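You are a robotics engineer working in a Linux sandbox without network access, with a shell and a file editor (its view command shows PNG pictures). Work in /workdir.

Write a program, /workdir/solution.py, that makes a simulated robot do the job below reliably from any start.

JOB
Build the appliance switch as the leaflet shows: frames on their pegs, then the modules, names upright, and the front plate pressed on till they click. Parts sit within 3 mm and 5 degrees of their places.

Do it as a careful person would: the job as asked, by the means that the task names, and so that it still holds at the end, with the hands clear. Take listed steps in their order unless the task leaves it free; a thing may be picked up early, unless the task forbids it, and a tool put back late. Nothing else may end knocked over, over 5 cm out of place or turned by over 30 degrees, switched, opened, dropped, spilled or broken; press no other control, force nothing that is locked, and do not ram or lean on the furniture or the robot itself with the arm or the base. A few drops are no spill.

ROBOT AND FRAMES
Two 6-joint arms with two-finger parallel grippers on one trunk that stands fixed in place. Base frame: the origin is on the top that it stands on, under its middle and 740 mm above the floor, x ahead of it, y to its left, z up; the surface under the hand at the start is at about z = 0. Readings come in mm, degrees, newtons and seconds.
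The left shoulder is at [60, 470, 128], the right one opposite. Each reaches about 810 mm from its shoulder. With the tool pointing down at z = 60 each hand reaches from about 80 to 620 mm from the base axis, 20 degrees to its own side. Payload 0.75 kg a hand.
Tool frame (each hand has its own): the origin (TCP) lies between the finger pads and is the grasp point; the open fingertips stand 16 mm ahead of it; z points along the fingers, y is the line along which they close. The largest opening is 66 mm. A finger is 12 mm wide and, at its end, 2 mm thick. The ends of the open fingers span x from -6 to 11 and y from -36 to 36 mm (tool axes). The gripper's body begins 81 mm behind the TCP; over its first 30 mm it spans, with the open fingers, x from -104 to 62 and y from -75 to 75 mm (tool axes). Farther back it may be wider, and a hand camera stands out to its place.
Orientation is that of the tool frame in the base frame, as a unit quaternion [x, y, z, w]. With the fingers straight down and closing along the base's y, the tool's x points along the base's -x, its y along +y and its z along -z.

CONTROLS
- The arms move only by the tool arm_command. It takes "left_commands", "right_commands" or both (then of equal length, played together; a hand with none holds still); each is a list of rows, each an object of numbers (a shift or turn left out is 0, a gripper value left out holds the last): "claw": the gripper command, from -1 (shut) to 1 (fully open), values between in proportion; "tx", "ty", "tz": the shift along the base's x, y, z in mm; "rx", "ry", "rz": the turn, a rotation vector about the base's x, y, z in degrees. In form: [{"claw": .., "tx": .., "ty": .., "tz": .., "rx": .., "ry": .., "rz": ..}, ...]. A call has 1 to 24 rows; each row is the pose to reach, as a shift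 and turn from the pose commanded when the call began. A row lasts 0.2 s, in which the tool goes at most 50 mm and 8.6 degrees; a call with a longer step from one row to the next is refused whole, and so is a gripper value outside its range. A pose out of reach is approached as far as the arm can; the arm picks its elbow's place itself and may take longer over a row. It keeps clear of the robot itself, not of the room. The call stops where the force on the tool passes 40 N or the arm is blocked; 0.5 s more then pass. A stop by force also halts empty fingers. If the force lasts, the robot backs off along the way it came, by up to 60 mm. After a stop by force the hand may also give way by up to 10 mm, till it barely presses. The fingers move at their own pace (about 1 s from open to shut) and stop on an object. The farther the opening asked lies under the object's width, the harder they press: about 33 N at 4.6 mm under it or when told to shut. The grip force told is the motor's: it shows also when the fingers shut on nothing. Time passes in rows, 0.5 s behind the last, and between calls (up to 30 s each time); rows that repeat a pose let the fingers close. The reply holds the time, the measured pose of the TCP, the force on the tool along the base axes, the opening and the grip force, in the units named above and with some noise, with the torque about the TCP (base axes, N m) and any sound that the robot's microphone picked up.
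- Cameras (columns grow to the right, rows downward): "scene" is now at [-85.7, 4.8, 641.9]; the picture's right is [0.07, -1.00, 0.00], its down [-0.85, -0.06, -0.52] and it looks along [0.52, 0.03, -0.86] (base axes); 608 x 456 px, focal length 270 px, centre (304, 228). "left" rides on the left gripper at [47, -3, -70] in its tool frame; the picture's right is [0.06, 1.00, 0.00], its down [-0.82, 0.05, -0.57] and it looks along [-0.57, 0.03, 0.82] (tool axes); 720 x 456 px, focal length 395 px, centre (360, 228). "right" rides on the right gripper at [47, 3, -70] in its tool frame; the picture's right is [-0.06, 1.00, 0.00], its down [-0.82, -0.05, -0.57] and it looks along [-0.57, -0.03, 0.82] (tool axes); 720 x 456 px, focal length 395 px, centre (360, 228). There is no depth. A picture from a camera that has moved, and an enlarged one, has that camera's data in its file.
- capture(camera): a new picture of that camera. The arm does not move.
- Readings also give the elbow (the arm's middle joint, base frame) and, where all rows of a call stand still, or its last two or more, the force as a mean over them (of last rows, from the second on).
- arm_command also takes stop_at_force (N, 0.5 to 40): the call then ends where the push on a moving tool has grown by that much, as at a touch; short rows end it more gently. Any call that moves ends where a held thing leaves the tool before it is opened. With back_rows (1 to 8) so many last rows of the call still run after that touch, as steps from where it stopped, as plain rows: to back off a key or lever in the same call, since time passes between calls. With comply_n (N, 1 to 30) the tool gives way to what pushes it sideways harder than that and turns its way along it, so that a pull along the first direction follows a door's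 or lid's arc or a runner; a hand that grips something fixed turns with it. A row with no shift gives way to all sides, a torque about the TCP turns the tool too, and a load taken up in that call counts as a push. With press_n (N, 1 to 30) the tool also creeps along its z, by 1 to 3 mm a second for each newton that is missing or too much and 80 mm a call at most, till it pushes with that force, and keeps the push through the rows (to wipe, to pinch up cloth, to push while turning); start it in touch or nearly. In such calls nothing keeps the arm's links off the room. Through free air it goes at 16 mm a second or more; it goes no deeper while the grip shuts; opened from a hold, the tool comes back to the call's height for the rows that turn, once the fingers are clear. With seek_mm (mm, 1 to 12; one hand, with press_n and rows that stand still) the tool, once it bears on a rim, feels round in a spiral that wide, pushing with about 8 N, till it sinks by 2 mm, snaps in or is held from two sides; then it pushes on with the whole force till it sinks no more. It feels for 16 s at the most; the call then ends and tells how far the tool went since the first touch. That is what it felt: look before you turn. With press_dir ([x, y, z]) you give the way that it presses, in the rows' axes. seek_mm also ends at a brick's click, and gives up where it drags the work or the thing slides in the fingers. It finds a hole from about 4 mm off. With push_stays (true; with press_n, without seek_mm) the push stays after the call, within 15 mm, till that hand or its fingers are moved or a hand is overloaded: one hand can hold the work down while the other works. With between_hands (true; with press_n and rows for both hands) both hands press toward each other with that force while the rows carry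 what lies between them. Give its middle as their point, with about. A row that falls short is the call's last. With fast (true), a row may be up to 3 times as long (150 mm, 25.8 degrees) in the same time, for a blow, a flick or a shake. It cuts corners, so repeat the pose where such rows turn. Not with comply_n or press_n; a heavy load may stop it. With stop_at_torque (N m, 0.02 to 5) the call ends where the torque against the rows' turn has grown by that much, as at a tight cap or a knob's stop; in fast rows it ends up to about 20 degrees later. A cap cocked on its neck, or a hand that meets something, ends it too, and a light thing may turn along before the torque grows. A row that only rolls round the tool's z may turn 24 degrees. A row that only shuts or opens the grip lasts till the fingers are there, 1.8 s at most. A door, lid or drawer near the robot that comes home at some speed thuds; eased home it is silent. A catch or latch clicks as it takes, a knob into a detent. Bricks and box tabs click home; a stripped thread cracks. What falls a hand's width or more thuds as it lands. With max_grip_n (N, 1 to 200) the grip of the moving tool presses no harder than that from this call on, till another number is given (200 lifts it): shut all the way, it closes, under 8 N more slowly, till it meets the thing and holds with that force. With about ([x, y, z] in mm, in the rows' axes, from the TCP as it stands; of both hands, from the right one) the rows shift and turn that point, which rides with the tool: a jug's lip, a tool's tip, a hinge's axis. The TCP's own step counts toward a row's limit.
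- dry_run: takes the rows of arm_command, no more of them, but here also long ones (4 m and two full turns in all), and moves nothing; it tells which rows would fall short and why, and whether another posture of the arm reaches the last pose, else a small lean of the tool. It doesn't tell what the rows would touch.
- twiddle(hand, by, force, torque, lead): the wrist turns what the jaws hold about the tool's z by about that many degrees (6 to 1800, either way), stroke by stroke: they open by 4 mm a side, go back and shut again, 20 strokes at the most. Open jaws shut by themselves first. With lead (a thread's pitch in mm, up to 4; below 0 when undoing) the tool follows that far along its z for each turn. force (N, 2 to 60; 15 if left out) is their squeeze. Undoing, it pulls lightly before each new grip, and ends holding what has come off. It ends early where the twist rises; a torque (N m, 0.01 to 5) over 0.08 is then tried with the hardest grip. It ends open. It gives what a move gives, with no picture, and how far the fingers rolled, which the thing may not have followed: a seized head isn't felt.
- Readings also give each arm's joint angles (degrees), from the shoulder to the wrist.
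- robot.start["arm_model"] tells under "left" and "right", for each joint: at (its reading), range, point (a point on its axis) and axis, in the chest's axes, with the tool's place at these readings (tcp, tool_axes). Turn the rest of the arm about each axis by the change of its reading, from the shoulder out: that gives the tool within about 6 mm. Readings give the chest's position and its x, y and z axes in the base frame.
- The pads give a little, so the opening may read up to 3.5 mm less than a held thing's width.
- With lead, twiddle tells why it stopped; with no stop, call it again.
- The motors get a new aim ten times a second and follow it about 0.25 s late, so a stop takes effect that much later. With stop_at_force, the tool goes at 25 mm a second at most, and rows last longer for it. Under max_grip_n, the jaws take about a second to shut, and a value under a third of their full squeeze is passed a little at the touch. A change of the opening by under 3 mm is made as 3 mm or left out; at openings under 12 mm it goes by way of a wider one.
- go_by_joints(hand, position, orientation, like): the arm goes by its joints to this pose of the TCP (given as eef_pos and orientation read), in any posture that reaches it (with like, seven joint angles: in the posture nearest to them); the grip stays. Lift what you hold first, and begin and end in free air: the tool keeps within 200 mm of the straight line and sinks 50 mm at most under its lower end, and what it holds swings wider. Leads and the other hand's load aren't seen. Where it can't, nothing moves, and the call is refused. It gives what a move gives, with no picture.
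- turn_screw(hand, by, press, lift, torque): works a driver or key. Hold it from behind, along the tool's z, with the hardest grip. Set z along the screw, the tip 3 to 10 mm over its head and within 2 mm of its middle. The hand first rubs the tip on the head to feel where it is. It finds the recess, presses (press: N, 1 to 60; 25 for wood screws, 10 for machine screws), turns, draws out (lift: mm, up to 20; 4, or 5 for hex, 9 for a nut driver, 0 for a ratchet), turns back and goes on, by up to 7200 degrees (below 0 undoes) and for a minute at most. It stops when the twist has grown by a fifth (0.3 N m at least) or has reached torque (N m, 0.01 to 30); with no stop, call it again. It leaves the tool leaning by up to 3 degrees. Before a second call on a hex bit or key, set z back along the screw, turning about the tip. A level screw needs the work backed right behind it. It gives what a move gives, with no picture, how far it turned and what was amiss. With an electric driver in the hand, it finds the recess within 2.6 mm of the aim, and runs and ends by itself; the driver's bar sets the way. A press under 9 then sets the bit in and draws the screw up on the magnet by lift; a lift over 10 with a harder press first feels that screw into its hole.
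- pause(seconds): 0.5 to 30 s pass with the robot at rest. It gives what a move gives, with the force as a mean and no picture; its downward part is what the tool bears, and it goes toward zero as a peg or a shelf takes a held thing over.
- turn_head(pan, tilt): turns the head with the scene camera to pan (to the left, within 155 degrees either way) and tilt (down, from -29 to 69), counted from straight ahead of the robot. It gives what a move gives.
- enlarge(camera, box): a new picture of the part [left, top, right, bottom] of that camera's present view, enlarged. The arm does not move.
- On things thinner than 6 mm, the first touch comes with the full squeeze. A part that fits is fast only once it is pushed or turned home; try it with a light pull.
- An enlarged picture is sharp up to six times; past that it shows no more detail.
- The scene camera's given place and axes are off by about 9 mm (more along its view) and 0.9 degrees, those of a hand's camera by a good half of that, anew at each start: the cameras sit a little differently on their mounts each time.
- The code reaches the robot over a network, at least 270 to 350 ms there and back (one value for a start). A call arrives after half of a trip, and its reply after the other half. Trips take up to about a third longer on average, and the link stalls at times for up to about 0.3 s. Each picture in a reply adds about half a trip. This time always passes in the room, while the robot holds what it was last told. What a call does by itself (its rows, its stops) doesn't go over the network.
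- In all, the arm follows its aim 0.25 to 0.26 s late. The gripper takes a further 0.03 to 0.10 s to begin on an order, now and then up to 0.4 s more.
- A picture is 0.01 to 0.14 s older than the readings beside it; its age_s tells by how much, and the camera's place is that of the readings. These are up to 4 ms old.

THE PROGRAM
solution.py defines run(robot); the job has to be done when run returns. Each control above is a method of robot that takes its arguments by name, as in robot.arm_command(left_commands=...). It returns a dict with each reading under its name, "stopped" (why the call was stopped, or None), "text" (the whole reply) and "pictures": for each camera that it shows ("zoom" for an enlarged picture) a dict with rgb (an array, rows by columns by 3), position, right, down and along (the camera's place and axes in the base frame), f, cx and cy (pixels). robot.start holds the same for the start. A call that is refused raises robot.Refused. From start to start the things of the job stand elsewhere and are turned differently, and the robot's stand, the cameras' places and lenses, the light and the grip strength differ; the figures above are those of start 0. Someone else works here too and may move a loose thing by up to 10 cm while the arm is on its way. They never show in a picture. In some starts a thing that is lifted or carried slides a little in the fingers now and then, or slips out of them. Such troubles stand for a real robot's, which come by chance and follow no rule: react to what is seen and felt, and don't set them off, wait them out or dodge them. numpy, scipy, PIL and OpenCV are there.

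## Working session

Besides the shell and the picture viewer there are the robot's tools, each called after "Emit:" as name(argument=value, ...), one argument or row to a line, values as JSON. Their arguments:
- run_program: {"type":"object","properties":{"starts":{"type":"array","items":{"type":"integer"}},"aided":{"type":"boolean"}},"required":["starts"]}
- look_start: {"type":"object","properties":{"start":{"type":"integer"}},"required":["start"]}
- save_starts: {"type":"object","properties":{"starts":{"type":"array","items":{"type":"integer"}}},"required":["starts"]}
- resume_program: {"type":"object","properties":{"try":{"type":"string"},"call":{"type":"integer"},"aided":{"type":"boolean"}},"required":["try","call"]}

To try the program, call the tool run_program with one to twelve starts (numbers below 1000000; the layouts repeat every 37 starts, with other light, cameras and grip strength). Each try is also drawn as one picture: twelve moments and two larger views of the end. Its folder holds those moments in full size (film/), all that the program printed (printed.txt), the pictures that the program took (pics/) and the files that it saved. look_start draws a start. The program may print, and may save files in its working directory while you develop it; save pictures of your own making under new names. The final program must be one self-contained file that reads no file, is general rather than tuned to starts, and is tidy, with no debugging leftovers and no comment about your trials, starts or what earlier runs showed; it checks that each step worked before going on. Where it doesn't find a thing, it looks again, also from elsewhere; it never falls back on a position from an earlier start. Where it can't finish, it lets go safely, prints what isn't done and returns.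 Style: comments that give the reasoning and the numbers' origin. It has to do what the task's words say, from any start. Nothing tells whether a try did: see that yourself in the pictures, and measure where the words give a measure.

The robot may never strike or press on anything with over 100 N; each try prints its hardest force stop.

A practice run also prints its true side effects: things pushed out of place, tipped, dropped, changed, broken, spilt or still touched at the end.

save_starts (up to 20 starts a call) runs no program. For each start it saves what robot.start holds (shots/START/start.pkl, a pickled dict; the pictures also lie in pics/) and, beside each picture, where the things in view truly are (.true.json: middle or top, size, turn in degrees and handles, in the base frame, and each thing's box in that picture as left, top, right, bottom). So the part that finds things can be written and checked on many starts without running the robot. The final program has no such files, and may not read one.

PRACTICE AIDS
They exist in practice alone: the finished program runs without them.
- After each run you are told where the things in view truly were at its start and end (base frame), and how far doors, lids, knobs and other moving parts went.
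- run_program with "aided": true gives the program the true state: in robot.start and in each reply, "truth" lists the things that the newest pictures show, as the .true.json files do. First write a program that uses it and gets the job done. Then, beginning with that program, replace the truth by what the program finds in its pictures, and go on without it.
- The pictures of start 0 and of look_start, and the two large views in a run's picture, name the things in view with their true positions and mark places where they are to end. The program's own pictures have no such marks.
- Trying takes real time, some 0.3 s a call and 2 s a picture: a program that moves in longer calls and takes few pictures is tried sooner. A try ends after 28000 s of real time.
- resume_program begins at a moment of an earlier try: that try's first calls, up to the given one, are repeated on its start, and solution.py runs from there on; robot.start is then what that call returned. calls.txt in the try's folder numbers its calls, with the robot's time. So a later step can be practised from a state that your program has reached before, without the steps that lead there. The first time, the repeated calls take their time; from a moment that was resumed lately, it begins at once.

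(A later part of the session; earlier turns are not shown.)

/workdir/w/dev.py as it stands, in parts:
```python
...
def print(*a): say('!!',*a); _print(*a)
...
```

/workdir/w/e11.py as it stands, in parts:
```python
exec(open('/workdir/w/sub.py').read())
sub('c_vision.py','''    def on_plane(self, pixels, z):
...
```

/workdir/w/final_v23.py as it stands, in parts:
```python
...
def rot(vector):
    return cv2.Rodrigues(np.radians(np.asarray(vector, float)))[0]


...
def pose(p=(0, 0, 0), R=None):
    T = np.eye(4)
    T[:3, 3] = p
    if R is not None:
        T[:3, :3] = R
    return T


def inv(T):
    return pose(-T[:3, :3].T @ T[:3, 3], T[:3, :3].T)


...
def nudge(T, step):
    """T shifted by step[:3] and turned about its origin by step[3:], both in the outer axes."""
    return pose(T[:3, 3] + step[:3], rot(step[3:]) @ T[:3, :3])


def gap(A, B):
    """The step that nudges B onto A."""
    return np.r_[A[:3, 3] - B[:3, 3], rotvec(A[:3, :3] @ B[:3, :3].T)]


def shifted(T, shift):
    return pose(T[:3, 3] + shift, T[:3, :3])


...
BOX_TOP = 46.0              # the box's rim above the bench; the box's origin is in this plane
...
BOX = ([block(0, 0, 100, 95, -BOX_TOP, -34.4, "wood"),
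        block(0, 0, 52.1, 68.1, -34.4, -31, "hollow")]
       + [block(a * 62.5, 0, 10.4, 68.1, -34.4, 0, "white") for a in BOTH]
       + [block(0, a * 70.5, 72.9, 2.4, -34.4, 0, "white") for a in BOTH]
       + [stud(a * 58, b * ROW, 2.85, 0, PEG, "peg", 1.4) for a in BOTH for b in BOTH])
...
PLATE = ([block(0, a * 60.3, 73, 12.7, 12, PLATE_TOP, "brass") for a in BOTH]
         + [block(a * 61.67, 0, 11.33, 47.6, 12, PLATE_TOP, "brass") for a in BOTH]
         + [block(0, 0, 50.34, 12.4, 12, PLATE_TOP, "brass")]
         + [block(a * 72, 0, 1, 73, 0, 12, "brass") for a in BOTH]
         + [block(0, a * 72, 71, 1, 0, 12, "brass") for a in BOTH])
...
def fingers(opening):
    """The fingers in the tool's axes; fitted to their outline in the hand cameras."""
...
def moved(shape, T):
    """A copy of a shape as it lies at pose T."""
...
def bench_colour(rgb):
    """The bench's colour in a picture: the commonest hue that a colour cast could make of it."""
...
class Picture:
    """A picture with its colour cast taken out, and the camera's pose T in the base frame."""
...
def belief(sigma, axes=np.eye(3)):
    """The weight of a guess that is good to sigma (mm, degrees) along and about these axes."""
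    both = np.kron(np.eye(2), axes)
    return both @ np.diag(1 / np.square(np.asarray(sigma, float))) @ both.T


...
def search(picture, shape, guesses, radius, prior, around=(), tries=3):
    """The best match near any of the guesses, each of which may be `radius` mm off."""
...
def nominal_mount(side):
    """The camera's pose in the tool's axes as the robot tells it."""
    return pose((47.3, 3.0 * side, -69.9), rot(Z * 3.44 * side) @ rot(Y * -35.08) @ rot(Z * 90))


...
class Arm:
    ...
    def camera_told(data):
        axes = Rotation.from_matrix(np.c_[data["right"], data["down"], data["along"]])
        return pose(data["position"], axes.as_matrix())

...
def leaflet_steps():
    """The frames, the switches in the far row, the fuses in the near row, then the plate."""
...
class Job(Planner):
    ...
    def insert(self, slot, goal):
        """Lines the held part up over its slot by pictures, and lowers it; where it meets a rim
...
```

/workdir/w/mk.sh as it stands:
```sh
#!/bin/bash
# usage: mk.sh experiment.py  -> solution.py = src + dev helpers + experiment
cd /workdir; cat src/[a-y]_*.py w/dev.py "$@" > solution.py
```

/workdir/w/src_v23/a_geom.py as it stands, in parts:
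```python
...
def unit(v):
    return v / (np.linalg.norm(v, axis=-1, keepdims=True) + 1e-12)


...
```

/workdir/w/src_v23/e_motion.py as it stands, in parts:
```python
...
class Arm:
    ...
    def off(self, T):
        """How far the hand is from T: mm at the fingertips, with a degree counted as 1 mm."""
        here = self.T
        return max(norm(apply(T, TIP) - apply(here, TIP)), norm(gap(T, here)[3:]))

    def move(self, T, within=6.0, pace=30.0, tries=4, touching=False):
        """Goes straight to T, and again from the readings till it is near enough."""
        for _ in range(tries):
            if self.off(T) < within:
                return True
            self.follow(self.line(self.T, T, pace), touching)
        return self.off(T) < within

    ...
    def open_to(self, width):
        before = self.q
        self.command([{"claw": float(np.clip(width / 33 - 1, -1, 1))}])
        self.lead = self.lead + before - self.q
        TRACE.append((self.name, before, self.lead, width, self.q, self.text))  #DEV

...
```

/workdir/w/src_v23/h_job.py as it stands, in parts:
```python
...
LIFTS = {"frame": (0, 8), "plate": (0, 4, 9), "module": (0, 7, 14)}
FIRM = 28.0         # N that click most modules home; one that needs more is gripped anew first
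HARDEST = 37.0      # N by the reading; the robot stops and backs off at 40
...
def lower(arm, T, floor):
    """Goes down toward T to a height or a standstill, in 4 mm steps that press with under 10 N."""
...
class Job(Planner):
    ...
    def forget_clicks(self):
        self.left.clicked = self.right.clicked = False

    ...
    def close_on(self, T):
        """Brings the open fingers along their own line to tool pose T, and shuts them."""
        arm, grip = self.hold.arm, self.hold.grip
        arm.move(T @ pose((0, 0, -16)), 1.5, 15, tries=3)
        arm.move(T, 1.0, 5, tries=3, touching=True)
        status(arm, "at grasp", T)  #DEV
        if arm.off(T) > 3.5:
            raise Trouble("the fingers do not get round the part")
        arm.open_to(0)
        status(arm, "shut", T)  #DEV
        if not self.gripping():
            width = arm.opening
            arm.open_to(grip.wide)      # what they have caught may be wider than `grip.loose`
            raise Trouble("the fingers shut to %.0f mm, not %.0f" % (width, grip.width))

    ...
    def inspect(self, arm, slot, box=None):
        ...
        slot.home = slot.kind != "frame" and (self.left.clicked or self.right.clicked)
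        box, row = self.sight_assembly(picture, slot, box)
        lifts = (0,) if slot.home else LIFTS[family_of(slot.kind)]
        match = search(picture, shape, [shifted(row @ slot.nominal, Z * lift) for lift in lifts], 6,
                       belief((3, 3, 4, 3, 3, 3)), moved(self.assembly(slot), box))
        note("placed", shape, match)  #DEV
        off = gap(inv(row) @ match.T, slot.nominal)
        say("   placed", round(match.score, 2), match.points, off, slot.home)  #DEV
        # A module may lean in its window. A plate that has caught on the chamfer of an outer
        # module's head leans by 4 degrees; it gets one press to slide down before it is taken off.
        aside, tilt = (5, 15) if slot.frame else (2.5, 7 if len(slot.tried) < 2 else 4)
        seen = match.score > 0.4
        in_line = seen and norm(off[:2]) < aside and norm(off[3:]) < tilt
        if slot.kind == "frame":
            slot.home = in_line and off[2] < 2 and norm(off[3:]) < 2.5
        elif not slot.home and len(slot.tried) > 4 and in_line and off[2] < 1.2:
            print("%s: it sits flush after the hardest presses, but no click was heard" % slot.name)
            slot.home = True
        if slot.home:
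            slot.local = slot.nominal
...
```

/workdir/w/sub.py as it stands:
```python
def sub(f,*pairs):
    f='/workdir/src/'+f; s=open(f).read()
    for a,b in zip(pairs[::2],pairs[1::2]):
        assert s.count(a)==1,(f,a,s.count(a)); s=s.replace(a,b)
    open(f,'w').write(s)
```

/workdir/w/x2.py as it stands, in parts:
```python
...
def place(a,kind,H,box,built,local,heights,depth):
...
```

View /workdir/w/a.png

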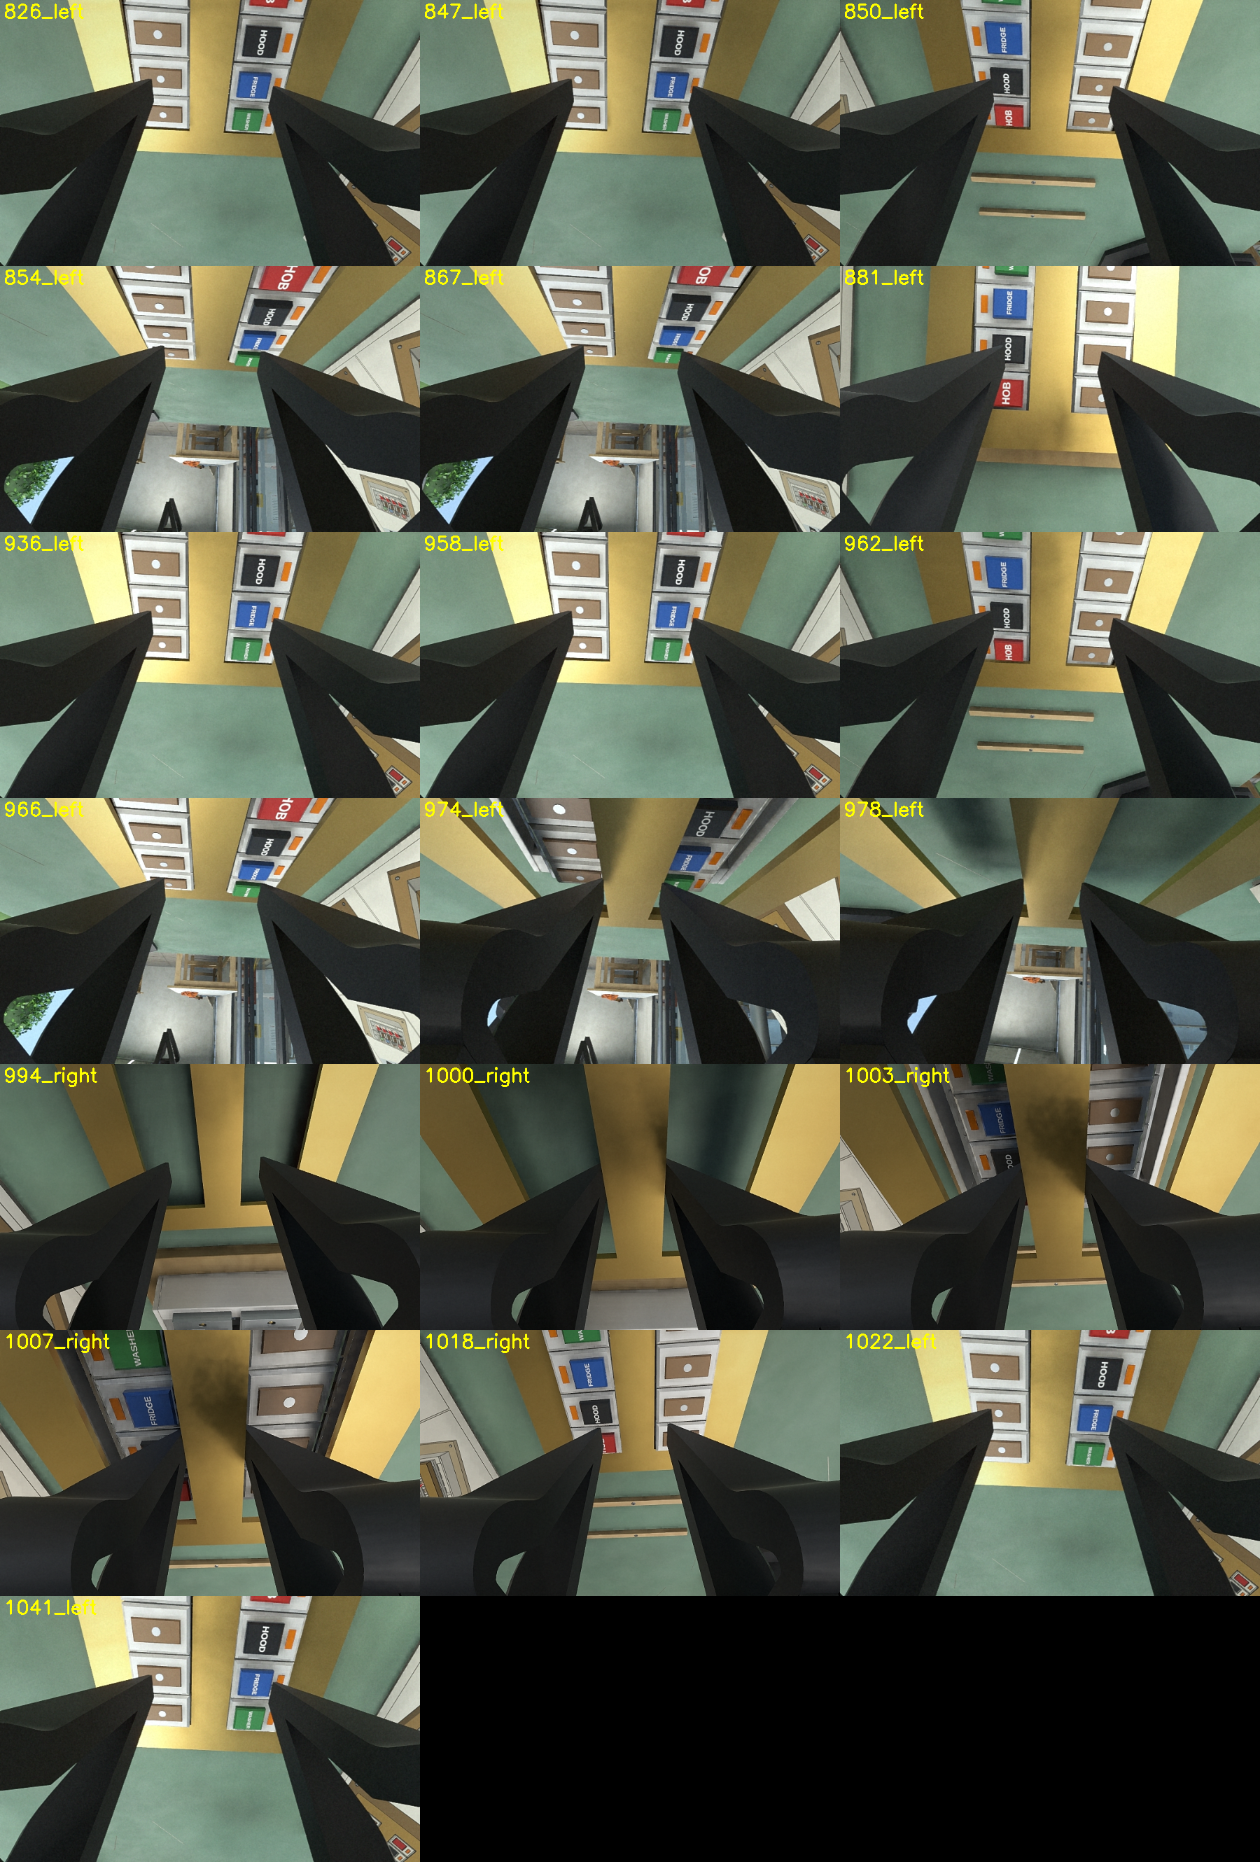

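```bash
cd /workdir; cat > w/off112.py <<'E'
import sys,json,glob; sys.path.insert(0,'/workdir')
import importlib.util
sp=importlib.util.spec_from_file_location('S','/workdir/w/final_v23.py'); S=importlib.util.module_from_spec(sp); sp.loader.exec_module(S)
globals().update(vars(S))
np.set_printoptions(precision=1,suppress=True,linewidth=200)
def load(d,n):
    f=glob.glob('/workdir/runs/%s/pics/%03d_*.png'%(d,n))[0]
    data=json.load(open(f[:-4]+'.json')); data['rgb']=cv2.imread(f)[...,::-1].copy()
    return data,f.split('_')[-1][:-4]
def pic(d,n,opening):
    data,name=load(d,n); side=1 if name=='right' else -1
    fr=[cv2.imread(f)[...,::-1] for f in sorted(glob.glob('/workdir/runs/%s/pics/0[0-3]*_%s.png'%(d,name)))[:6]]
    c=np.array([bench_colour(r) for r in fr]); bench=np.median(c/c[:,1:2],axis=0)*np.median(c[:,1])
    C=Arm.camera_told(data); T=C@inv(nominal_mount(side))
    return Picture(data,C,bench,moved(fingers(opening),T))
def measure(d,n,opening,boxxy,lifts=(0,4,9)):
    p=pic(d,n,opening); slots=leaflet_steps()
    for s in slots[:-1]: s.filled=True
    asm=BOX+[x for s in slots for x in s.solids]
    box=pose((*boxxy,BOX_TOP),rot(Z*-90))
    g=[shifted(box,(dx,dy,dz)) for dx in(-10,0,10) for dy in(-10,0,10) for dz in (-8,0,8)]
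    best=None
    for b in g:
        m=search(p,PLATE,[shifted(b,Z*5)],9,belief((8,8,8,4,4,4)),moved(asm,b))
        if best is None or m.score>best.score: best=m
    b=shifted(best.T,-Z*5)
    ms=[search(p,asm,[nudge(b,np.array([0,0,dz,tx,0,0.]))],6,belief((4,4,4,3,3,3)),moved(PLATE,best.T)) for dz in (-3,0,3) for tx in (-4,0,4)]
    mb=max(ms,key=lambda m:m.score)
    m=search(p,PLATE,[best.T]+[shifted(mb.T,Z*l) for l in lifts],4,belief((3,3,4,3,3,3)),moved(asm,mb.T))
    print(n,'box %.2f'%mb.score,gap(mb.T,box),'plate %.2f'%m.score,gap(inv(mb.T)@m.T,pose()),flush=True)
if __name__=='__main__' or True:
  if len(sys.argv)>1:
    from multiprocessing import Pool
    d=sys.argv[1]; xy=tuple(map(float,sys.argv[2].split(',')))
    jobs=[(d,int(a.split(':')[0]),float(a.split(':')[1]),xy) for a in sys.argv[3:]]
    for j in jobs: measure(*j)
E
nproc; sed -i 's/^globals().update(vars(S))/globals().update({k:v for k,v in vars(S).items() if not k.startswith("__")})/' w/off112.py
for a in "671:28.5 675:50 696:50" "700:50 743:40 770:40" "826:50 847:50 850:50" "1018:28.5 1022:50 1041:50"; do OMP_NUM_THREADS=1 python3 w/off112.py 030_start112 290,40 $a & done; wait
```

```text
2
1018 box 0.82 [ 0.1 -0.2 -7.8 -2.3  0.7 -2. ] plate 0.81 [ 0.1  0.6  1.4  0.6  0.2 -0.3]
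826 box 0.79 [ 5.   5.9 -2.2  1.4 -1.7  0.5] plate 0.82 [ 2.  -0.5  5.5 -0.4  4.6  0.4]
671 box 0.78 [ 2.5  2.6 -2.5  1.5 -0.6  0.4] plate 0.79 [ 1.8 -0.1  5.7 -0.   4.7  0.4]
700 box 0.78 [ 2.7  2.8 -2.1  1.8 -0.6  0.6] plate 0.80 [ 1.2 -0.4  5.6  0.2  4.3  0.5]
1022 box 0.79 [ 4.9  5.5 -2.8  1.2 -1.6  0.5] plate 0.78 [ 0.   0.3  1.6 -0.3  0.3 -0.2]
675 box 0.80 [ 5.   5.5 -1.5  1.1 -1.1  0.5] plate 0.82 [ 1.7 -0.1  5.9  0.3  4.9  0.3]
847 box 0.81 [ 5.1  5.8 -2.3  1.3 -1.6  0.6] plate 0.82 [ 1.8 -0.6  5.4 -0.3  4.7  0.3]
743 box 0.81 [-2.2  0.4 -4.8  1.7  0.  -0.5] plate 0.76 [ 1.2  0.4  5.8 -0.3  4.2  0.1]
1041 box 0.78 [ 4.9  5.5 -2.8  1.  -1.6  0.5] plate 0.77 [-0.4  0.6  0.5 -0.5  0.5  0.1]
696 box 0.79 [ 4.7  5.9 -2.6  1.6 -1.3  0.4] plate 0.81 [ 1.2 -0.4  5.5 -0.   4.2  0.6]
770 box 0.75 [-2.4  0.4 -4.7  1.6  0.  -0.6] plate 0.72 [ 1.9 -0.5  5.6 -0.3  4.4  0.5]
850 box 0.79 [ 2.9  2.6 -2.2  1.8 -0.4  0.7] plate 0.80 [ 1.7 -0.5  5.7  0.4  4.3  0.4]
```

```bash
cd /workdir; grep -n "DEV" src/*.py | cut -c1-230; cat w/final.py | head -30; grep -h -A0 "inspect.*plate\|front plate.*off" runs/0{18,19,21}_*/log.txt | head -8
```

```text
src/c_wfind.py:163:    IDS.append((best, options[1][0], end))  #DEV
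src/e_motion.py:119:        self.text = reply["text"]  #DEV
src/e_motion.py:136:            before = self.q  #DEV
src/e_motion.py:138:            TRACE.append((self.name, before, self.lead, np.array(aims), self.q, reply["text"]))  #DEV
src/e_motion.py:190:        TRACE.append((self.name, before, self.lead, width, self.q, self.text))  #DEV
src/e_motion.py:199:        SHOTS.append(dict(error=self.error, name=self.name, data=data, q=self.q, opening=self.opening, T=self.T @ self.mount, mount=self.mount, bench=self.bench, call=len(TRACE), fits=[], truth=reply.get("truth
src/f_scene.py:175:        if least > 0: say("  travel lacks", round(least, 1))  #DEV
src/f_scene.py:202:        note("box", BOX, match)  #DEV
src/f_scene.py:234:        say("box", self.box[:3, 3], heading(self.box[:3, 0]), "n", len(sightings), self.left.error, self.right.error)  #DEV
src/f_scene.py:258:            say("leaflet", score, place[:2, 3], heading(place[:3, 0]))  #DEV
src/f_scene.py:308:                    say("  fell into", slot.name, local[:3, 3])  #DEV
src/f_scene.py:311:                say("  found", part.kind, part.T[:3, 3], round(heading(part.T[:3, 0])), round(angle(part.T[:3, 2], Z)), round(_, 2))  #DEV
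src/f_scene.py:323:            if merit > 1: say("  box hunt", round(merit, 2), T[:3, 3], round(heading(T[:3, 0])), round(angle(T[:3, 2], Z)), round(leeway(moved(shape, T), support), 1))  #DEV
src/h_job.py:30:        status(arm, "down", T)  #DEV
src/h_job.py:44:        status(arm, "%d N" % force, T)  #DEV
src/h_job.py:80:        note("held", shape, match)  #DEV
src/h_job.py:81:        say("   held", round(match.score, 2), gap(inv(T) @ match.T, self.held))  #DEV
src/h_job.py:105:        note("box", shape, match)  #DEV
src/h_job.py:106:        say("   box", round(match.score, 2), match.points, gap(match.T, self.box))  #DEV
src/h_job.py:118:        note("row", row, fine)  #DEV
src/h_job.py:119:        say("   row", round(fine.score, 2), fine.points, gap(fine.T, match.T))  #DEV
src/h_job.py:127:        status(arm, "at grasp", T)  #DEV
src/h_job.py:131:        status(arm, "shut", T)  #DEV
src/h_job.py:162:            say("   anew", kind, round(other.score, 2), round(match.score, 2))  #DEV
src/h_job.py:166:        note("part", shape, match)  #DEV
src/h_job.py:168:        say("   part", round(match.score, 2), match.points, change)  #DEV
src/h_job.py:185:                say("   it is", kind)  #DEV
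src/h_job.py:220:        sabotage(self, slot, goal)  #DEV
src/h_job.py:228:            status(arm, "aligned", T)  #DEV
src/h_job.py:253:        note("placed", shape, match)  #DEV
src/h_job.py:255:        say("   placed", round(match.score, 2), match.points, off, slot.home)  #DEV
src/h_job.py:329:        say(slot.name, ":", part.kind, part.T[:3, 3], "direct", direct and (round(direct[0], 1), direct[1].arm.name, direct[1].flip, direct[1].lean), "shift", shift and (round(shift[0], 1), shift[1].arm.name, shif
src/h_job.py:374:        if self.left.robot.start["t"] > 900:  #DEV
src/h_job.py:375:            for slot in self.slots[:10]: slot.filled = slot.home = True  #DEV
src/h_job.py:377:            if family == STOP: break  #DEV
src/h_job.py:392:    resumed(robot)  #DEV
src/h_job.py:394:    try:  #DEV
src/h_job.py:395:        job.build()  #DEV
src/h_job.py:396:    finally: dump(box=job.box, leaflet=job.leaflet)  #DEV
import glob,ast
src=''.join(open(f).read() for f in sorted(glob.glob('/workdir/src/[a-y]_*.py')))
out=[l.replace('#FINAL ','') for l in src.split('\n') if '#DEV' not in l]
s='\n'.join(out).rstrip('\n')+'\n'; ast.parse(s); open('/workdir/solution.py','w').write(s)
```

```bash
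cd /workdir; cat > w/callof.py <<'E'
import sys,glob
d='/workdir/runs/'+sys.argv[1]
pics=sorted(int(p.split('/')[-1].split('_')[0]) for p in glob.glob(d+'/pics/*.png') if not p.split('/')[-1].startswith('000'))
caps=[l.split() for l in open(d+'/calls.txt') if 'capture' in l]
print(len(pics),len(caps))
for n in sys.argv[2:]: print(n,caps[pics.index(int(n))])
E
python3 w/callof.py 030_start112 647 651 659 665 671 675 696; tail -40 runs/021_start61/log.txt | cut -c1-170
```

```text
169 169
647 ['590', '1196.1', 's', 'capture']
651 ['594', '1208.2', 's', 'capture']
659 ['601', '1220.2', 's', 'capture']
665 ['607', '1234.0', 's', 'capture']
671 ['613', '1245.0', 's', 'capture']
675 ['617', '1255.8', 's', 'capture']
696 ['637', '1297.1', 's', 'capture']
   box 0.7 1453 [ 0.4 -0.1  2.   0.5  0.1 -0.1]  #95
   row 0.83 285 [ 0.  -0.2  0.1 -0.  -0.  -0.4]  #95
   placed 0.77 196 [ 0.5 -0.3  6.8  0.3  3.4  0.3] False  #95
     at grasp [-0.2  0.   0.5 -0.3  0.   0.1] F [2.2, -5.1, -2.8] o47.8 c494 
     shut [-0.8  0.6  0.7 -0.2  0.1  0.1] F [3.6, -11.0, 0.1] o32.8 c495 
     8 N [-1.4  1.   7.1  0.2 -0.1  0.3] F [1.8, -4.9, 13.8] o32.8 c496 
     12 N [-1.4  1.   7.  -0.   0.1  0.1] F [-0.9, 0.1, 15.7] o32.8 c497 
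     16 N [-1.4  0.9  6.9 -0.   0.1  0. ] F [-5.7, 4.2, 20.3] o32.8 c498 
     20 N [-1.5  0.6  6.6 -0.3  0.  -0. ] F [-9.7, 10.6, 22.1] o32.8 c499 
     24 N [-0.9  0.5  0.8 -0.3 -0.1 -0.1] F [-8.1, 4.5, 25.6] o32.8 c500 ['heard: snap']
   box 0.69 1467 [ 0.7 -0.3  1.7  0.4  0.3 -0.1]  #96
   row 0.79 348 [ 0.1 -0.1 -0.   0.  -0.1 -0.1]  #96
   placed 0.85 167 [-0.3  0.4  0.9 -0.1  0.7 -0.3] True  #96
front plate : plate [256.1 477.8  -1.2] direct (0.4, 'left', 0, 0) shift None call 505 shot 97
   part 0.81 465 [ 2.7 -1.2  1.1  0.7 -0.3 -0.2]  #97
     at grasp [ 0.3  0.6 -0.3 -0.1 -0.3  0.4] F [1.1, 1.7, 3.0] o39.8 c511 
     shut [-0.2  0.8 -1.  -0.1 -0.   0.4] F [0.2, 2.5, 4.2] o23.9 c512 
   held 0.77 [ 0.1  0.  -0.8 -0.1  0.1  0.3]  #98
   held 0.75 [-0.2 -0.   0.  -0.   0.1 -0. ]  #99
   box 0.66 1019 [ 0.1 -3.1  1.2 -0.2  0.2  0.1]  #99
   held 0.62 [ 0.1 -0.  -0.   0.  -0.   0. ]  #100
   box 0.45 974 [-0.  -3.4  1.2 -0.3  0.5  0.1]  #100
     aligned [-0.4 -0.5 20.4 -0.2  0.1  0.1] F [-2.1, 2.3, -0.6] o23.9 c526 
   box 0.64 935 [ 0.1 -3.6  1.9 -0.4  0.6 -0.1]  #101
   placed 0.89 231 [-0.4 -0.   1.   0.4  0.1 -0. ] False  #101
   box 0.55 1085 [ 1.  -0.7  1.5  0.7  0.   0.1]  #102
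   placed 0.9 248 [-0.8 -0.2  1.5 -0.2 -0.5 -0.2] False  #102
     down [-0.7 -0.4  2.5  0.1  0.1  0.1] F [-1.8, 2.8, 0.9] o0.0 c538 
     down [ 0.4 -1.5  1.5 -0.2 -0.1 -0. ] F [-0.5, -1.9, 7.5] o0.0 c539 
     down [ 0.4 -1.6  1.5 -0.2 -0.2 -0. ] F [-0.5, -0.4, 7.1] o0.0 c540 
     down [ 0.4 -1.5  1.4 -0.3 -0.2 -0. ] F [2.5, -5.1, 10.4] o0.0 c541 
     8 N [ 0.3 -1.3  1.4 -0.3 -0.1 -0. ] F [0.0, 0.7, 7.9] o0.0 c542 
     12 N [-0.  -0.9  1.3 -0.2 -0.1 -0. ] F [1.4, -3.7, 12.3] o0.0 c543 
     16 N [-0.  -0.8  1.2 -0.2 -0.1 -0. ] F [0.8, -2.7, 14.5] o0.0 c544 
     20 N [-0.1 -0.7  1.1 -0.2 -0.1 -0. ] F [0.6, -6.2, 18.7] o0.0 c545 
     24 N [-0.2 -0.7  1.1 -0.2 -0.1 -0. ] F [0.5, -5.4, 21.4] o0.0 c546 
     28 N [-0.3 -0.6  0.9 -0.2 -0.1 -0. ] F [2.3, -12.2, 26.3] o0.0 c547 
     32 N [-0.2 -1.1  0.5 -0.2 -0.1 -0.1] F [0.9, -12.7, 26.6] o0.0 c548 ['heard: snap']
   box 0.69 1026 [ 0.9 -0.5  0.9 -0.2 -0.2  0.4]  #103
   placed 0.84 245 [-0.9  0.1  1.1 -0.7  0.2 -0.5] True  #103
```

```bash
cd /workdir; cat > w/plates.py <<'E'
import glob,re
for f in sorted(glob.glob('/workdir/runs/0[12]*/log.txt')):
    L=open(f).read().split('\n')
    idx=[i for i,l in enumerate(L) if l.startswith('front plate :')]
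    if not idx: continue
    run=f.split('/')[-2]
    if int(run[:3])<14 or int(run[:3])>21: continue
    for i in idx:
        seg=[]
        for l in L[i+1:]:
            if l.startswith('front plate :'): break
            seg.append(l)
        al=[k for k,l in enumerate(seg) if 'aligned' in l]
        if not al: continue
        k=al[-1]; b=[l for l in seg[:k] if l.startswith('   box')]; p=[l for l in seg[k:] if 'placed' in l]
        g=lambda l: re.search(r'\[.*?\]',l).group(0)
        print(run,L[i].split('direct')[1].split('shift')[0],'box',b[-2].split()[1],g(b[-2])[:16],b[-1].split()[1],g(b[-1])[:16],'al',g(seg[k])[:16],'->',g(p[0]) if p else None,len(p))
E
python3 w/plates.py
```

```text
014_start0  (0.6, 'left', 0, 12)  box 0.68 [-1.4 -0.5  0.5  0.68 [-1.5 -0.1  0.8  al [-0.2 -0.3 14.2  -> [ 1.5 -0.   3.2 -2.2 -0.  -0.2] 3
015_start2  (0.7, 'left', 0, 0)  box 0.68 [-1.3 -1.9  0.3  0.57 [-1.4 -2.   0.6  al [-0.1  0.4 13.   -> [-0.6 -0.4  1.3  0.4 -1.2 -0.3] 3
017_start1  (0.2, 'left', 180, 0)  box 0.56 [-0.6 -2.2  1.1  0.47 [-0.5 -1.4  1.5  al [ 0.3 -0.2 21.3  -> [-0.7  0.7  1.3 -0.7  0.1 -0.7] 3
018_start40  (1.7, 'left', 0, 6)  box 0.67 [-1.3 -0.5  0.5  0.56 [-1.7 -0.7  1.   al [-0.1  0.4 20.2  -> [ 0.6  0.4  1.3 -0.2 -0.3  0.2] 3
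018_start41  (1.0, 'left', 0, 0)  box 0.63 [ 0.6 -3.   0.4  0.61 [ 0.2 -3.   1.4  al [-0.5  0.2 19.2  -> [-0.6  0.4  0.2 -0.5 -0.6  0. ] 3
018_start42  (0.9, 'left', 0, 0)  box 0.71 [-1.1 -1.7  0.1  0.59 [-1.2 -1.8  0.4  al [ 0.5 -0.  18.8  -> [-0.1  0.3  1.1 -0.3 -0.   0.1] 3
018_start43  (1.1, 'left', 0, 0)  box 0.62 [-2.  -1.5  0.1  0.61 [-2.  -1.2  0.3  al [ 0.6 -0.7 18.2  -> [ 0.1  0.2  1.3 -0.6  0.1 -0.2] 3
018_start44  (0.8, 'left', 180, 0)  box 0.62 [-1.  -0.9 -0.4  0.55 [-1.3 -0.9 -0.3  al [ 0.2 -0.3 19.   -> [-0.3  0.2  0.7 -0.2 -0.7  0.3] 3
018_start45  (0.8, 'left', 180, 0)  box 0.63 [-0.5 -1.2  0.7  0.51 [-1.1 -1.1  1.   al [-0.5  0.6 18.3  -> [ 0.1  0.1  0.2 -0.5 -0.8 -0.3] 3
018_start46  (1.0, 'left', 0, 0)  box 0.69 [-1.6 -1.8  0.5  0.59 [-1.7 -1.3  0.8  al [ 1.  -1.  20.5  -> [ 0.1  0.5  1.4 -0.3 -0.1  0.1] 3
018_start47  (1.7, 'left', 180, -12)  box 0.72 [ 0.1  0.2  0.1  0.6 [ 0.   0.3  0.6  al [ 0.1  0.6 19.   -> [ 0.5  0.4  1.  -0.  -0.4  0.2] 3
019_start48  (0.6, 'left', 180, 0)  box 0.6 [-0.  -0.8 -0.1  0.53 [ 0.3 -0.4  0.   al [ 0.5 -0.3 15.4  -> [-0.4 -0.4  0.9  0.7 -0.2  0. ] 3
019_start50  (0.3, 'left', 180, 0)  box 0.68 [ 1.2 -0.1  0.3  0.54 [ 0.7 -0.2  0.4  al [-0.1  1.2 18.5  -> [ 0.1  0.1  1.6 -0.4 -0.3 -0.4] 3
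019_start51  (0.8, 'left', 180, 0)  box 0.62 [-0.6 -0.7  0.2  0.45 [-0.7 -0.7  0.2  al [-0.4 -0.  19.1  -> [-0.6  0.5  1.8 -0.7 -0.7  0. ] 3
019_start52  (0.8, 'left', 0, 0)  box 0.59 [-1.1 -0.8  0.2  0.5 [-1.  -0.7 -0.2  al [ 0.2  0.4 19.4  -> [ 0.3  0.3  1.9 -0.1 -0.4  0.2] 3
019_start53  (0.3, 'left', 0, 0)  box 0.67 [-0.6 -2.7  0.2  0.56 [-0.5 -2.5  0.2  al [-0.4  0.8 18.1  -> [ 0.2  0.2  1.7 -0.5  0.2  0.2] 3
019_start54  (1.2, 'left', 0, 6)  box 0.56 [-0.  -3.2  0.9  0.43 [-0.1 -3.2  1.3  al [-0.4 -0.4 16.2  -> [-0.7  0.2  0.6 -0.1 -0.5 -0. ] 3
019_start55  (2.1, 'left', 180, -12)  box 0.7 [ 0.2 -0.1 -0.2  0.56 [ 0.6 -0.  -0.3  al [ 0.4 -0.3 19.3  -> [-0.6 -0.3  2.2  0.2  0.3  0.4] 3
019_start56  (0.8, 'left', 0, 0)  box 0.66 [-0.3 -1.4  0.3  0.41 [ 0.2 -1.3 -0.5  al [-0.5  0.4 19.5  -> [ 0.   0.4  1.5 -0.3  0.1  0. ] 3
019_start57  (2.0, 'left', 0, 6)  box 0.69 [-0.5  0.1  0.4  0.6 [ 0.1  0.2  0.2  al [ 0.6 -0.2 18.   -> [-0.  -0.5  1.6  0.5  0.1  0.4] 3
019_start58  (0.3, 'left', 180, 0)  box 0.65 [ 0.4 -1.2  1.   0.52 [ 0.4 -1.5  0.8  al [-0.5  0.2 18.4  -> [-0.9  0.   2.8 -0.8 -0.3 -0. ] 3
021_start59  (1.1, 'left', 0, 0)  box 0.68 [ 3.1 -3.7  0.8  0.57 [ 3.  -3.6  1.9  al [ 0.2 -0.1 19.8  -> [-0.6  0.1  0.4  0.3  0.2  0. ] 3
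021_start60  (1.0, 'left', 0, 6)  box 0.6 [-0.2 -3.1  0.3  0.51 [-0.4 -3.3  0.6  al [-0.9 -1.6 19.5  -> [ 0.1  0.5  1.  -0.3 -0.5 -0.5] 3
021_start61  (0.4, 'left', 0, 0)  box 0.66 [ 0.1 -3.1  1.2  0.45 [-0.  -3.4  1.2  al [-0.4 -0.5 20.4  -> [-0.4 -0.   1.   0.4  0.1 -0. ] 3
021_start62  (0.7, 'left', 180, 0)  box 0.61 [ 0.4 -0.5  0.5  0.47 [-0.  -0.6  0.5  al [ 1.   0.4 18.1  -> [ 0.  -0.2 -0.2  0.1 -0.3 -0.1] 3
021_start63  (1.8, 'left', 180, -12)  box 0.64 [-0.1  0.   0.2  0.58 [-0.3 -0.1  0.4  al [-0.1  0.1 18.3  -> [ 0.5  0.2  0.7 -0.3  0.1 -0.1] 3
021_start64  (1.7, 'left', 180, -12)  box 0.69 [ 0.7 -0.6  0.   0.52 [ 1.  -0.5 -0.1  al [-0.7  0.2 20.3  -> [-1.2 -0.1  2.7 -0.1  0.4  0. ] 3
021_start66  (0.5, 'left', 180, 0)  box 0.6 [ 0.4 -0.6  0.6  0.58 [ 0.4 -0.3  0.8  al [-0.5  0.5 11.8  -> [ 0.6 -0.1  0.5  0.4 -0.4  0.2] 3
021_start68  (2.3, 'left', 180, -12)  box 0.57 [-0.5 -1.   0.5  0.45 [ 0.   0.   1.6  al [ 0.2  0.5 13.7  -> [-0.1 -0.4  0.3 -0.   0.2  0.3] 3
021_start69  (0.8, 'left', 0, 0)  box 0.59 [ 0.3 -1.1  0.5  0.51 [-0.  -1.3  0.7  al [ 0.1  0.6 17.6  -> [-0.3 -0.1  0.4 -0.5 -0.  -0.3] 3
021_start70  (0.2, 'left', 0, 0)  box 0.65 [-0.9 -2.2  0.5  0.48 [-1.  -2.5  0.7  al [-0.2  0.1 19.1  -> [-0.  -0.1  0.7 -1.   0.2 -0.3] 3
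021_start73  (0.2, 'left', 180, 0)  box 0.55 [-0.2 -0.4 -0.   0.41 [-0.5 -0.3  0.4  al [ 0.1 -0.4 19.4  -> [-0.3 -0.3  0.5 -0.2 -0.1 -0.1] 3
```

```bash
cd /workdir; sed -n 214,232p src/h_job.py; cat > /tmp/e.py <<'E'
exec(open('/workdir/w/sub.py').read())
sub('h_job.py', '''        # A module may lean in its window. A plate that has caught on the chamfer of an outer
        # module's head leans by 4 degrees; it gets one press to slide down before it is taken off.
        aside, tilt = (5, 15) if slot.frame else (2.5, 7 if len(slot.tried) < 2 else 4)
''', '''        # A module may lean in its window. A plate that has caught on the modules' heads leans by up
        # to 8 degrees; it is hard to get hold of there, so it is first wiped toward its place.
        aside, tilt = (5, 15) if slot.frame else (6, 10) if len(slot.tried) < 5 else (2.5, 4)
''')
sub('h_job.py', '''            arm.open_to(0)
            arm.move(shifted(T, Z * (slot.local[2, 3] + 6)), 1.2, 8)
            lower(arm, T, -3)
''', '''            # A plate lies up to 3 mm high on its catches. A higher one rests on a module's head, so
            # the fingers come down to the side that it is off to, and drag it the other way.
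            lift = slot.local[2, 3]
            wipe = unit(row[:3, :2] @ slot.local[:2, 3]) * (WIPE if lift > 3.5 else 0)
            arm.open_to(0)
            arm.move(shifted(T, wipe + Z * (lift + 6)), 1.2, 8)
            lower(arm, shifted(T, wipe), -3)
            if wipe.any():
                lower(arm, shifted(T, -wipe / 2), -3)
''')
sub('h_job.py', '''FIRM = 28.0 ''', '''WIPE = 5.0          # mm off the middle of the plate's 25 mm bar, which the fingertips still meet
FIRM = 28.0 ''')
E
python3 /tmp/e.py
cat > w/x_offplate.py <<'E'
OFFS=OFFSET
DONE=[]
def sabotage(job,slot,goal):
    if slot.kind!="plate" or DONE: return
    DONE.append(1); goal[:]=job.box@nudge(inv(job.box)@goal,np.array(OFFS,float)); say("OFFSET",OFFS)
E
grep -n "sabotage\|local = inv(self.box) @ goal" src/h_job.py
```

```text
    def insert(self, slot, goal):
        """Lines the held part up over its slot by pictures, and lowers it; where it meets a rim
        it is lifted and lined up again."""
        arm, part, entry = self.hold.arm, self.part, self.entry()
        local = inv(self.box) @ goal
        self.forget_clicks()
        sabotage(self, slot, goal)  #DEV
        self.travel(arm, shifted(goal @ inv(self.held), Z * (entry + 28)), self.load, 2)
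        box, row = self.sight_assembly(self.look_at_held(), slot)
        for aside in DITHER:
            arm.move(shifted(row @ local @ inv(self.held), Z * (entry + 4)), 1.2, 8, tries=3)
            box, row = self.sight_assembly(self.look_at_held(), slot, box)
            T, entry = row @ pose((*aside, 0)) @ local @ inv(self.held), self.entry()
            arm.move(shifted(T, Z * (entry + 2)), 0.6, 3, tries=6)
            status(arm, "aligned", T)  #DEV
            if part.family == "plate":
                break
            floor = entry - 5 if part.family == "module" else 1.5
            if lower(arm, T, floor) > floor:
219:        local = inv(self.box) @ goal
221:        sabotage(self, slot, goal)  #DEV
```

```bash
cd /workdir; cat > /tmp/e.py <<'E'
exec(open('/workdir/w/sub.py').read())
sub('h_job.py', '''        local = inv(self.box) @ goal
        self.forget_clicks()
        sabotage(self, slot, goal)  #DEV
''', '''        sabotage(self, slot, goal)  #DEV
        local = inv(self.box) @ goal
        self.forget_clicks()
''')
E
python3 /tmp/e.py
cat > w/mkoff.sh <<'E'
cd /workdir; sed "s/=OFFSET/=$1/" w/x_offplate.py > /tmp/x.py; bash w/mk.sh /tmp/x.py
E
bash w/mkoff.sh "(3,0,0,0,0,0)"; tail -8 solution.py
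```

```text
        robot.start=r
STOP=None
def sabotage(job,slot,goal): pass
OFFS=(3,0,0,0,0,0)
DONE=[]
def sabotage(job,slot,goal):
    if slot.kind!="plate" or DONE: return
    DONE.append(1); goal[:]=job.box@nudge(inv(job.box)@goal,np.array(OFFS,float)); say("OFFSET",OFFS)
```

Emit:
resume_program(
  try="030_start112",
  call=590,
)

```text
start 112: the program ran to its end; ended at 1534 s after 149 calls; force stops 1, the hardest at 42 N; side effects: none; picture: runs/031_start112/film.png
truly, at the start (base frame, mm): grid frame middle [136.0, 190.0, 4.0], turned -91.0 degrees; grid frame middle [429.0, 266.0, 4.0], turned -82.0 degrees; red switch module middle [400.0, -241.0, 20.0], turned -88.0 degrees; fuse module middle [114.0, -25.0, 12.0], turned 117.0 degrees; black switch module middle [323.0, -117.0, 12.0], turned -78.0 degrees; fuse module middle [166.0, -121.0, 18.0], turned -110.0 degrees; blue switch module middle [331.0, -318.0, 12.0], turned -36.0 degrees; fuse module middle [213.0, -248.0, 18.0], turned -83.0 degrees; green switch module middle [409.0, -100.0, 20.0], turned -103.0 degrees; fuse module middle [175.0, -335.0, 12.0], turned -151.0 degrees; brass front plate middle [331.0, 490.0, 8.0], turned -83.0 degrees; grid switch leaflet middle [551.0, -31.0, 133.0], turned -92.0 degrees
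truly, at the end (base frame, mm): red switch module middle [319.0, 77.0, 52.0], turned -90.0 degrees; fuse module middle [259.0, 27.0, 51.0], turned 90.0 degrees; black switch module middle [319.0, 52.0, 52.0], turned -90.0 degrees; fuse module middle [259.0, 77.0, 50.0], turned -90.0 degrees; blue switch module middle [319.0, 27.0, 52.0], turned -90.0 degrees; fuse module middle [259.0, 52.0, 51.0], turned -90.0 degrees; green switch module middle [320.0, 2.0, 52.0], turned -90.0 degrees; fuse module middle [260.0, 2.0, 51.0], turned 90.0 degrees; brass front plate middle [290.0, 40.0, 54.0], turned -90.0 degrees
front plate: the left arm stopped in row 5 (left hand): the force on the tool passed its limit at 42 N (the readings are from after the stop); the commanded pose is now the measured one
The switch is built.
```

```bash
cd /workdir; sed -n '/OFFSET/,$p' runs/031_start112/log.txt | cut -c1-150
```

```text
OFFSET (3, 0, 0, 0, 0, 0)
   held 0.77 [-0. -0. -0. -0.  0. -0.]  #21
   box 0.72 846 [-0.1 -0.1 -0.2  0.2  0.1 -0.3]  #21
   held 0.56 [-0.1 -0.   0.  -0.1  0.2 -0.1]  #22
   box 0.58 719 [ 0.3  0.1 -0.5  0.4  0.2 -0.4]  #22
     aligned [-0.1  0.1 18.8  0.2  0.1 -0.1] F [-5.1, 9.4, -2.7] o24.0 c38 
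   box 0.71 795 [-0.7 -0.4  0.3  0.2  0.2 -0.3]  #23
   placed 0.83 324 [ 2.6 -0.1  5.7 -0.3  4.3  0.4] False  #23
   box 0.82 836 [ 0.5  0.3 -0.1 -0.1  0.1 -0.2]  #24
   placed 0.8 389 [ 2.5 -0.1  5.9 -0.2  4.7  0.2] False  #24
     down [ 0.4  0.1  9.6 -0.4 -0.2  0. ] F [1.1, -1.9, 2.7] o0.0 c49 
     down [-0.   0.2  6.9 -0.1  0.1  0. ] F [-4.4, 8.0, -0.7] o0.0 c50 
     down [ 0.2 -0.5  6.1 -0.4 -0.   0. ] F [3.3, -6.5, 9.8] o0.0 c51 
     down [ 0.3 -0.6  6.2 -0.5 -0.1 -0. ] F [0.8, -1.8, 7.5] o0.0 c52 
     down [-0.8 -2.6  6.8 -1.1 -0.3 -0.2] F [4.3, -11.5, 1.5] o0.0 c53 
     down [-0.7 -2.3  6.8 -0.9 -0.1 -0.1] F [-5.5, 7.8, 0.5] o0.0 c54 
     8 N [-0.6  0.2  6.7 -0.5  0.1 -0.1] F [-3.2, 4.8, 6.6] o0.0 c55 
     12 N [-0.6  0.2  6.7 -0.5  0.1 -0.1] F [-2.1, 3.8, 11.1] o0.0 c56 
     16 N [-0.6  0.3  6.7 -0.5  0.  -0.1] F [-3.6, 2.6, 14.7] o0.0 c57 
     20 N [-0.6  0.3  6.7 -0.5  0.  -0.1] F [-6.4, 4.7, 17.9] o0.0 c58 
     24 N [-0.4  0.3  6.6 -0.5 -0.  -0.1] F [-1.2, -3.9, 26.3] o0.0 c59 
     28 N [-0.3  0.3  6.6 -0.5 -0.  -0.1] F [-3.9, 1.3, 28.3] o0.0 c60 
     32 N [-0.1  0.1  6.6 -0.5 -0.  -0.1] F [-3.4, 1.3, 31.8] o0.0 c61 
     34 N [ 0.1 -0.   6.6 -0.5 -0.  -0.1] F [-6.4, 4.1, 32.7] o0.0 c62 
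     36 N [ 0.2 -0.1  6.5 -0.7 -0.2 -0.1] F [0.2, -5.2, 39.3] o0.0 c63 
   box 0.77 854 [ 0.6  0.5  0.2 -0.1 -0.2 -0. ]  #25
   placed 0.79 347 [ 2.1  0.4  5.6 -0.4  4.6 -0.3] False  #25
   box 0.82 846 [-0.2 -0.4  0.2  0.1  0.3 -0.3]  #26
   placed 0.86 358 [ 2.2  0.6  5.7 -0.2  4.4 -0. ] False  #26
     down [-0.1 -0.4  7.5 -0.3  0.1  0.1] F [5.7, -10.0, 0.0] o0.0 c72 
     down [-0.8 -0.4  5.9 -0.2 -0.1 -0. ] F [-1.3, 2.2, 5.8] o0.0 c73 
     down [-0.7 -0.5  6.  -0.3 -0.  -0.2] F [-2.3, 3.1, 6.7] o0.0 c74 
     down [-0.7 -0.6  6.  -0.3 -0.   0.2] F [0.0, 0.1, 7.6] o0.0 c75 
     down [-0.8 -2.9  6.4 -0.7 -0.3  0. ] F [4.7, -10.6, 1.2] o0.0 c76 
     down [-0.8 -2.8  6.4 -0.8 -0.2 -0.1] F [0.6, -2.5, 5.4] o0.0 c77 
     8 N [-1.4 -0.   6.5 -0.2  0.1 -0.2] F [-2.8, 4.3, 6.6] o0.0 c78 
     12 N [-1.4 -0.1  6.4 -0.2  0.1  0. ] F [-1.9, -1.0, 10.8] o0.0 c79 
     16 N [-1.3 -0.1  6.3 -0.1  0.1  0. ] F [-4.5, -0.6, 16.1] o0.0 c80 
     20 N [-1.2 -0.1  6.4 -0.3  0.1 -0.2] F [-6.3, -1.6, 20.7] o0.0 c81 
     24 N [-1.2 -0.1  6.4 -0.3  0.1 -0.2] F [-9.8, 0.6, 23.2] o0.0 c82 
     28 N [-1.2 -0.1  6.3 -0.1  0.1 -0.2] F [-10.6, 0.6, 27.5] o0.0 c83 
     32 N [-1.2 -0.1  6.4 -0.3  0.1  0. ] F [-10.7, -5.2, 33.5] o0.0 c84 
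     34 N [-1.2 -0.2  6.4 -0.3 -0.  -0.2] F [-12.8, -3.5, 33.7] o0.0 c85 
!! front plate: the left arm stopped in row 5 (left hand): the force on the tool passed its limit at 42 N (the readings are from after the stop); the 
   box 0.79 1047 [0.7 3.7 1.5 0.5 0.  0.1]  #27
   placed 0.85 394 [ 1.5  0.5  5.5 -0.1  4.2 -0.2] False  #27
     down [-0.8 -1.9  4.9 -0.7  0.4 -0.2] F [-5.2, -12.2, -2.0] o0.0 c100 
     down [ 0.1 -0.1  5.1 -0.1  0.1  0.1] F [5.0, 11.0, 3.2] o0.0 c101 
     down [ 0.2 -0.   5.1 -0.1 -0.   0.1] F [1.5, 2.9, 5.0] o0.0 c102 
     down [-0.6  1.   1.3 -0.1 -0.1  0.1] F [-5.3, -12.6, -1.0] o0.0 c103 
     down [-1.   1.   1.3 -0.2  0.   0.1] F [3.6, 8.5, 1.8] o0.0 c104 
     down [-1.1  0.9  1.3 -0.2  0.   0.1] F [6.0, 9.7, 1.7] o0.0 c105 
     8 N [-1.7  2.8  1.   0.  -0.1 -0. ] F [2.1, 4.6, 8.1] o0.0 c106 
     12 N [-1.9  0.4  1.1 -0.5 -0.   0.4] F [-2.5, 3.0, 11.1] o0.0 c107 
     16 N [-1.8 -0.1  1.  -0.5 -0.1  0.4] F [-5.4, 1.4, 12.6] o0.0 c108 
     20 N [-1.8 -0.1  1.  -0.5 -0.1  0.4] F [-2.3, 12.1, 21.4] o0.0 c109 
     24 N [-1.7 -0.   1.  -0.5 -0.1  0.4] F [-8.6, 3.6, 22.5] o0.0 c110 
     28 N [-1.1  0.5  0.  -0.4 -0.2  0.4] F [-6.9, 12.2, 28.1] o0.0 c111 ['heard: snap']
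   box 0.79 1021 [ 0.5  3.7  1.3  0.4 -0.   0.1]  #28
   placed 0.79 179 [ 0.   0.7  0.3 -0.2 -0.1  0.1] True  #28
```

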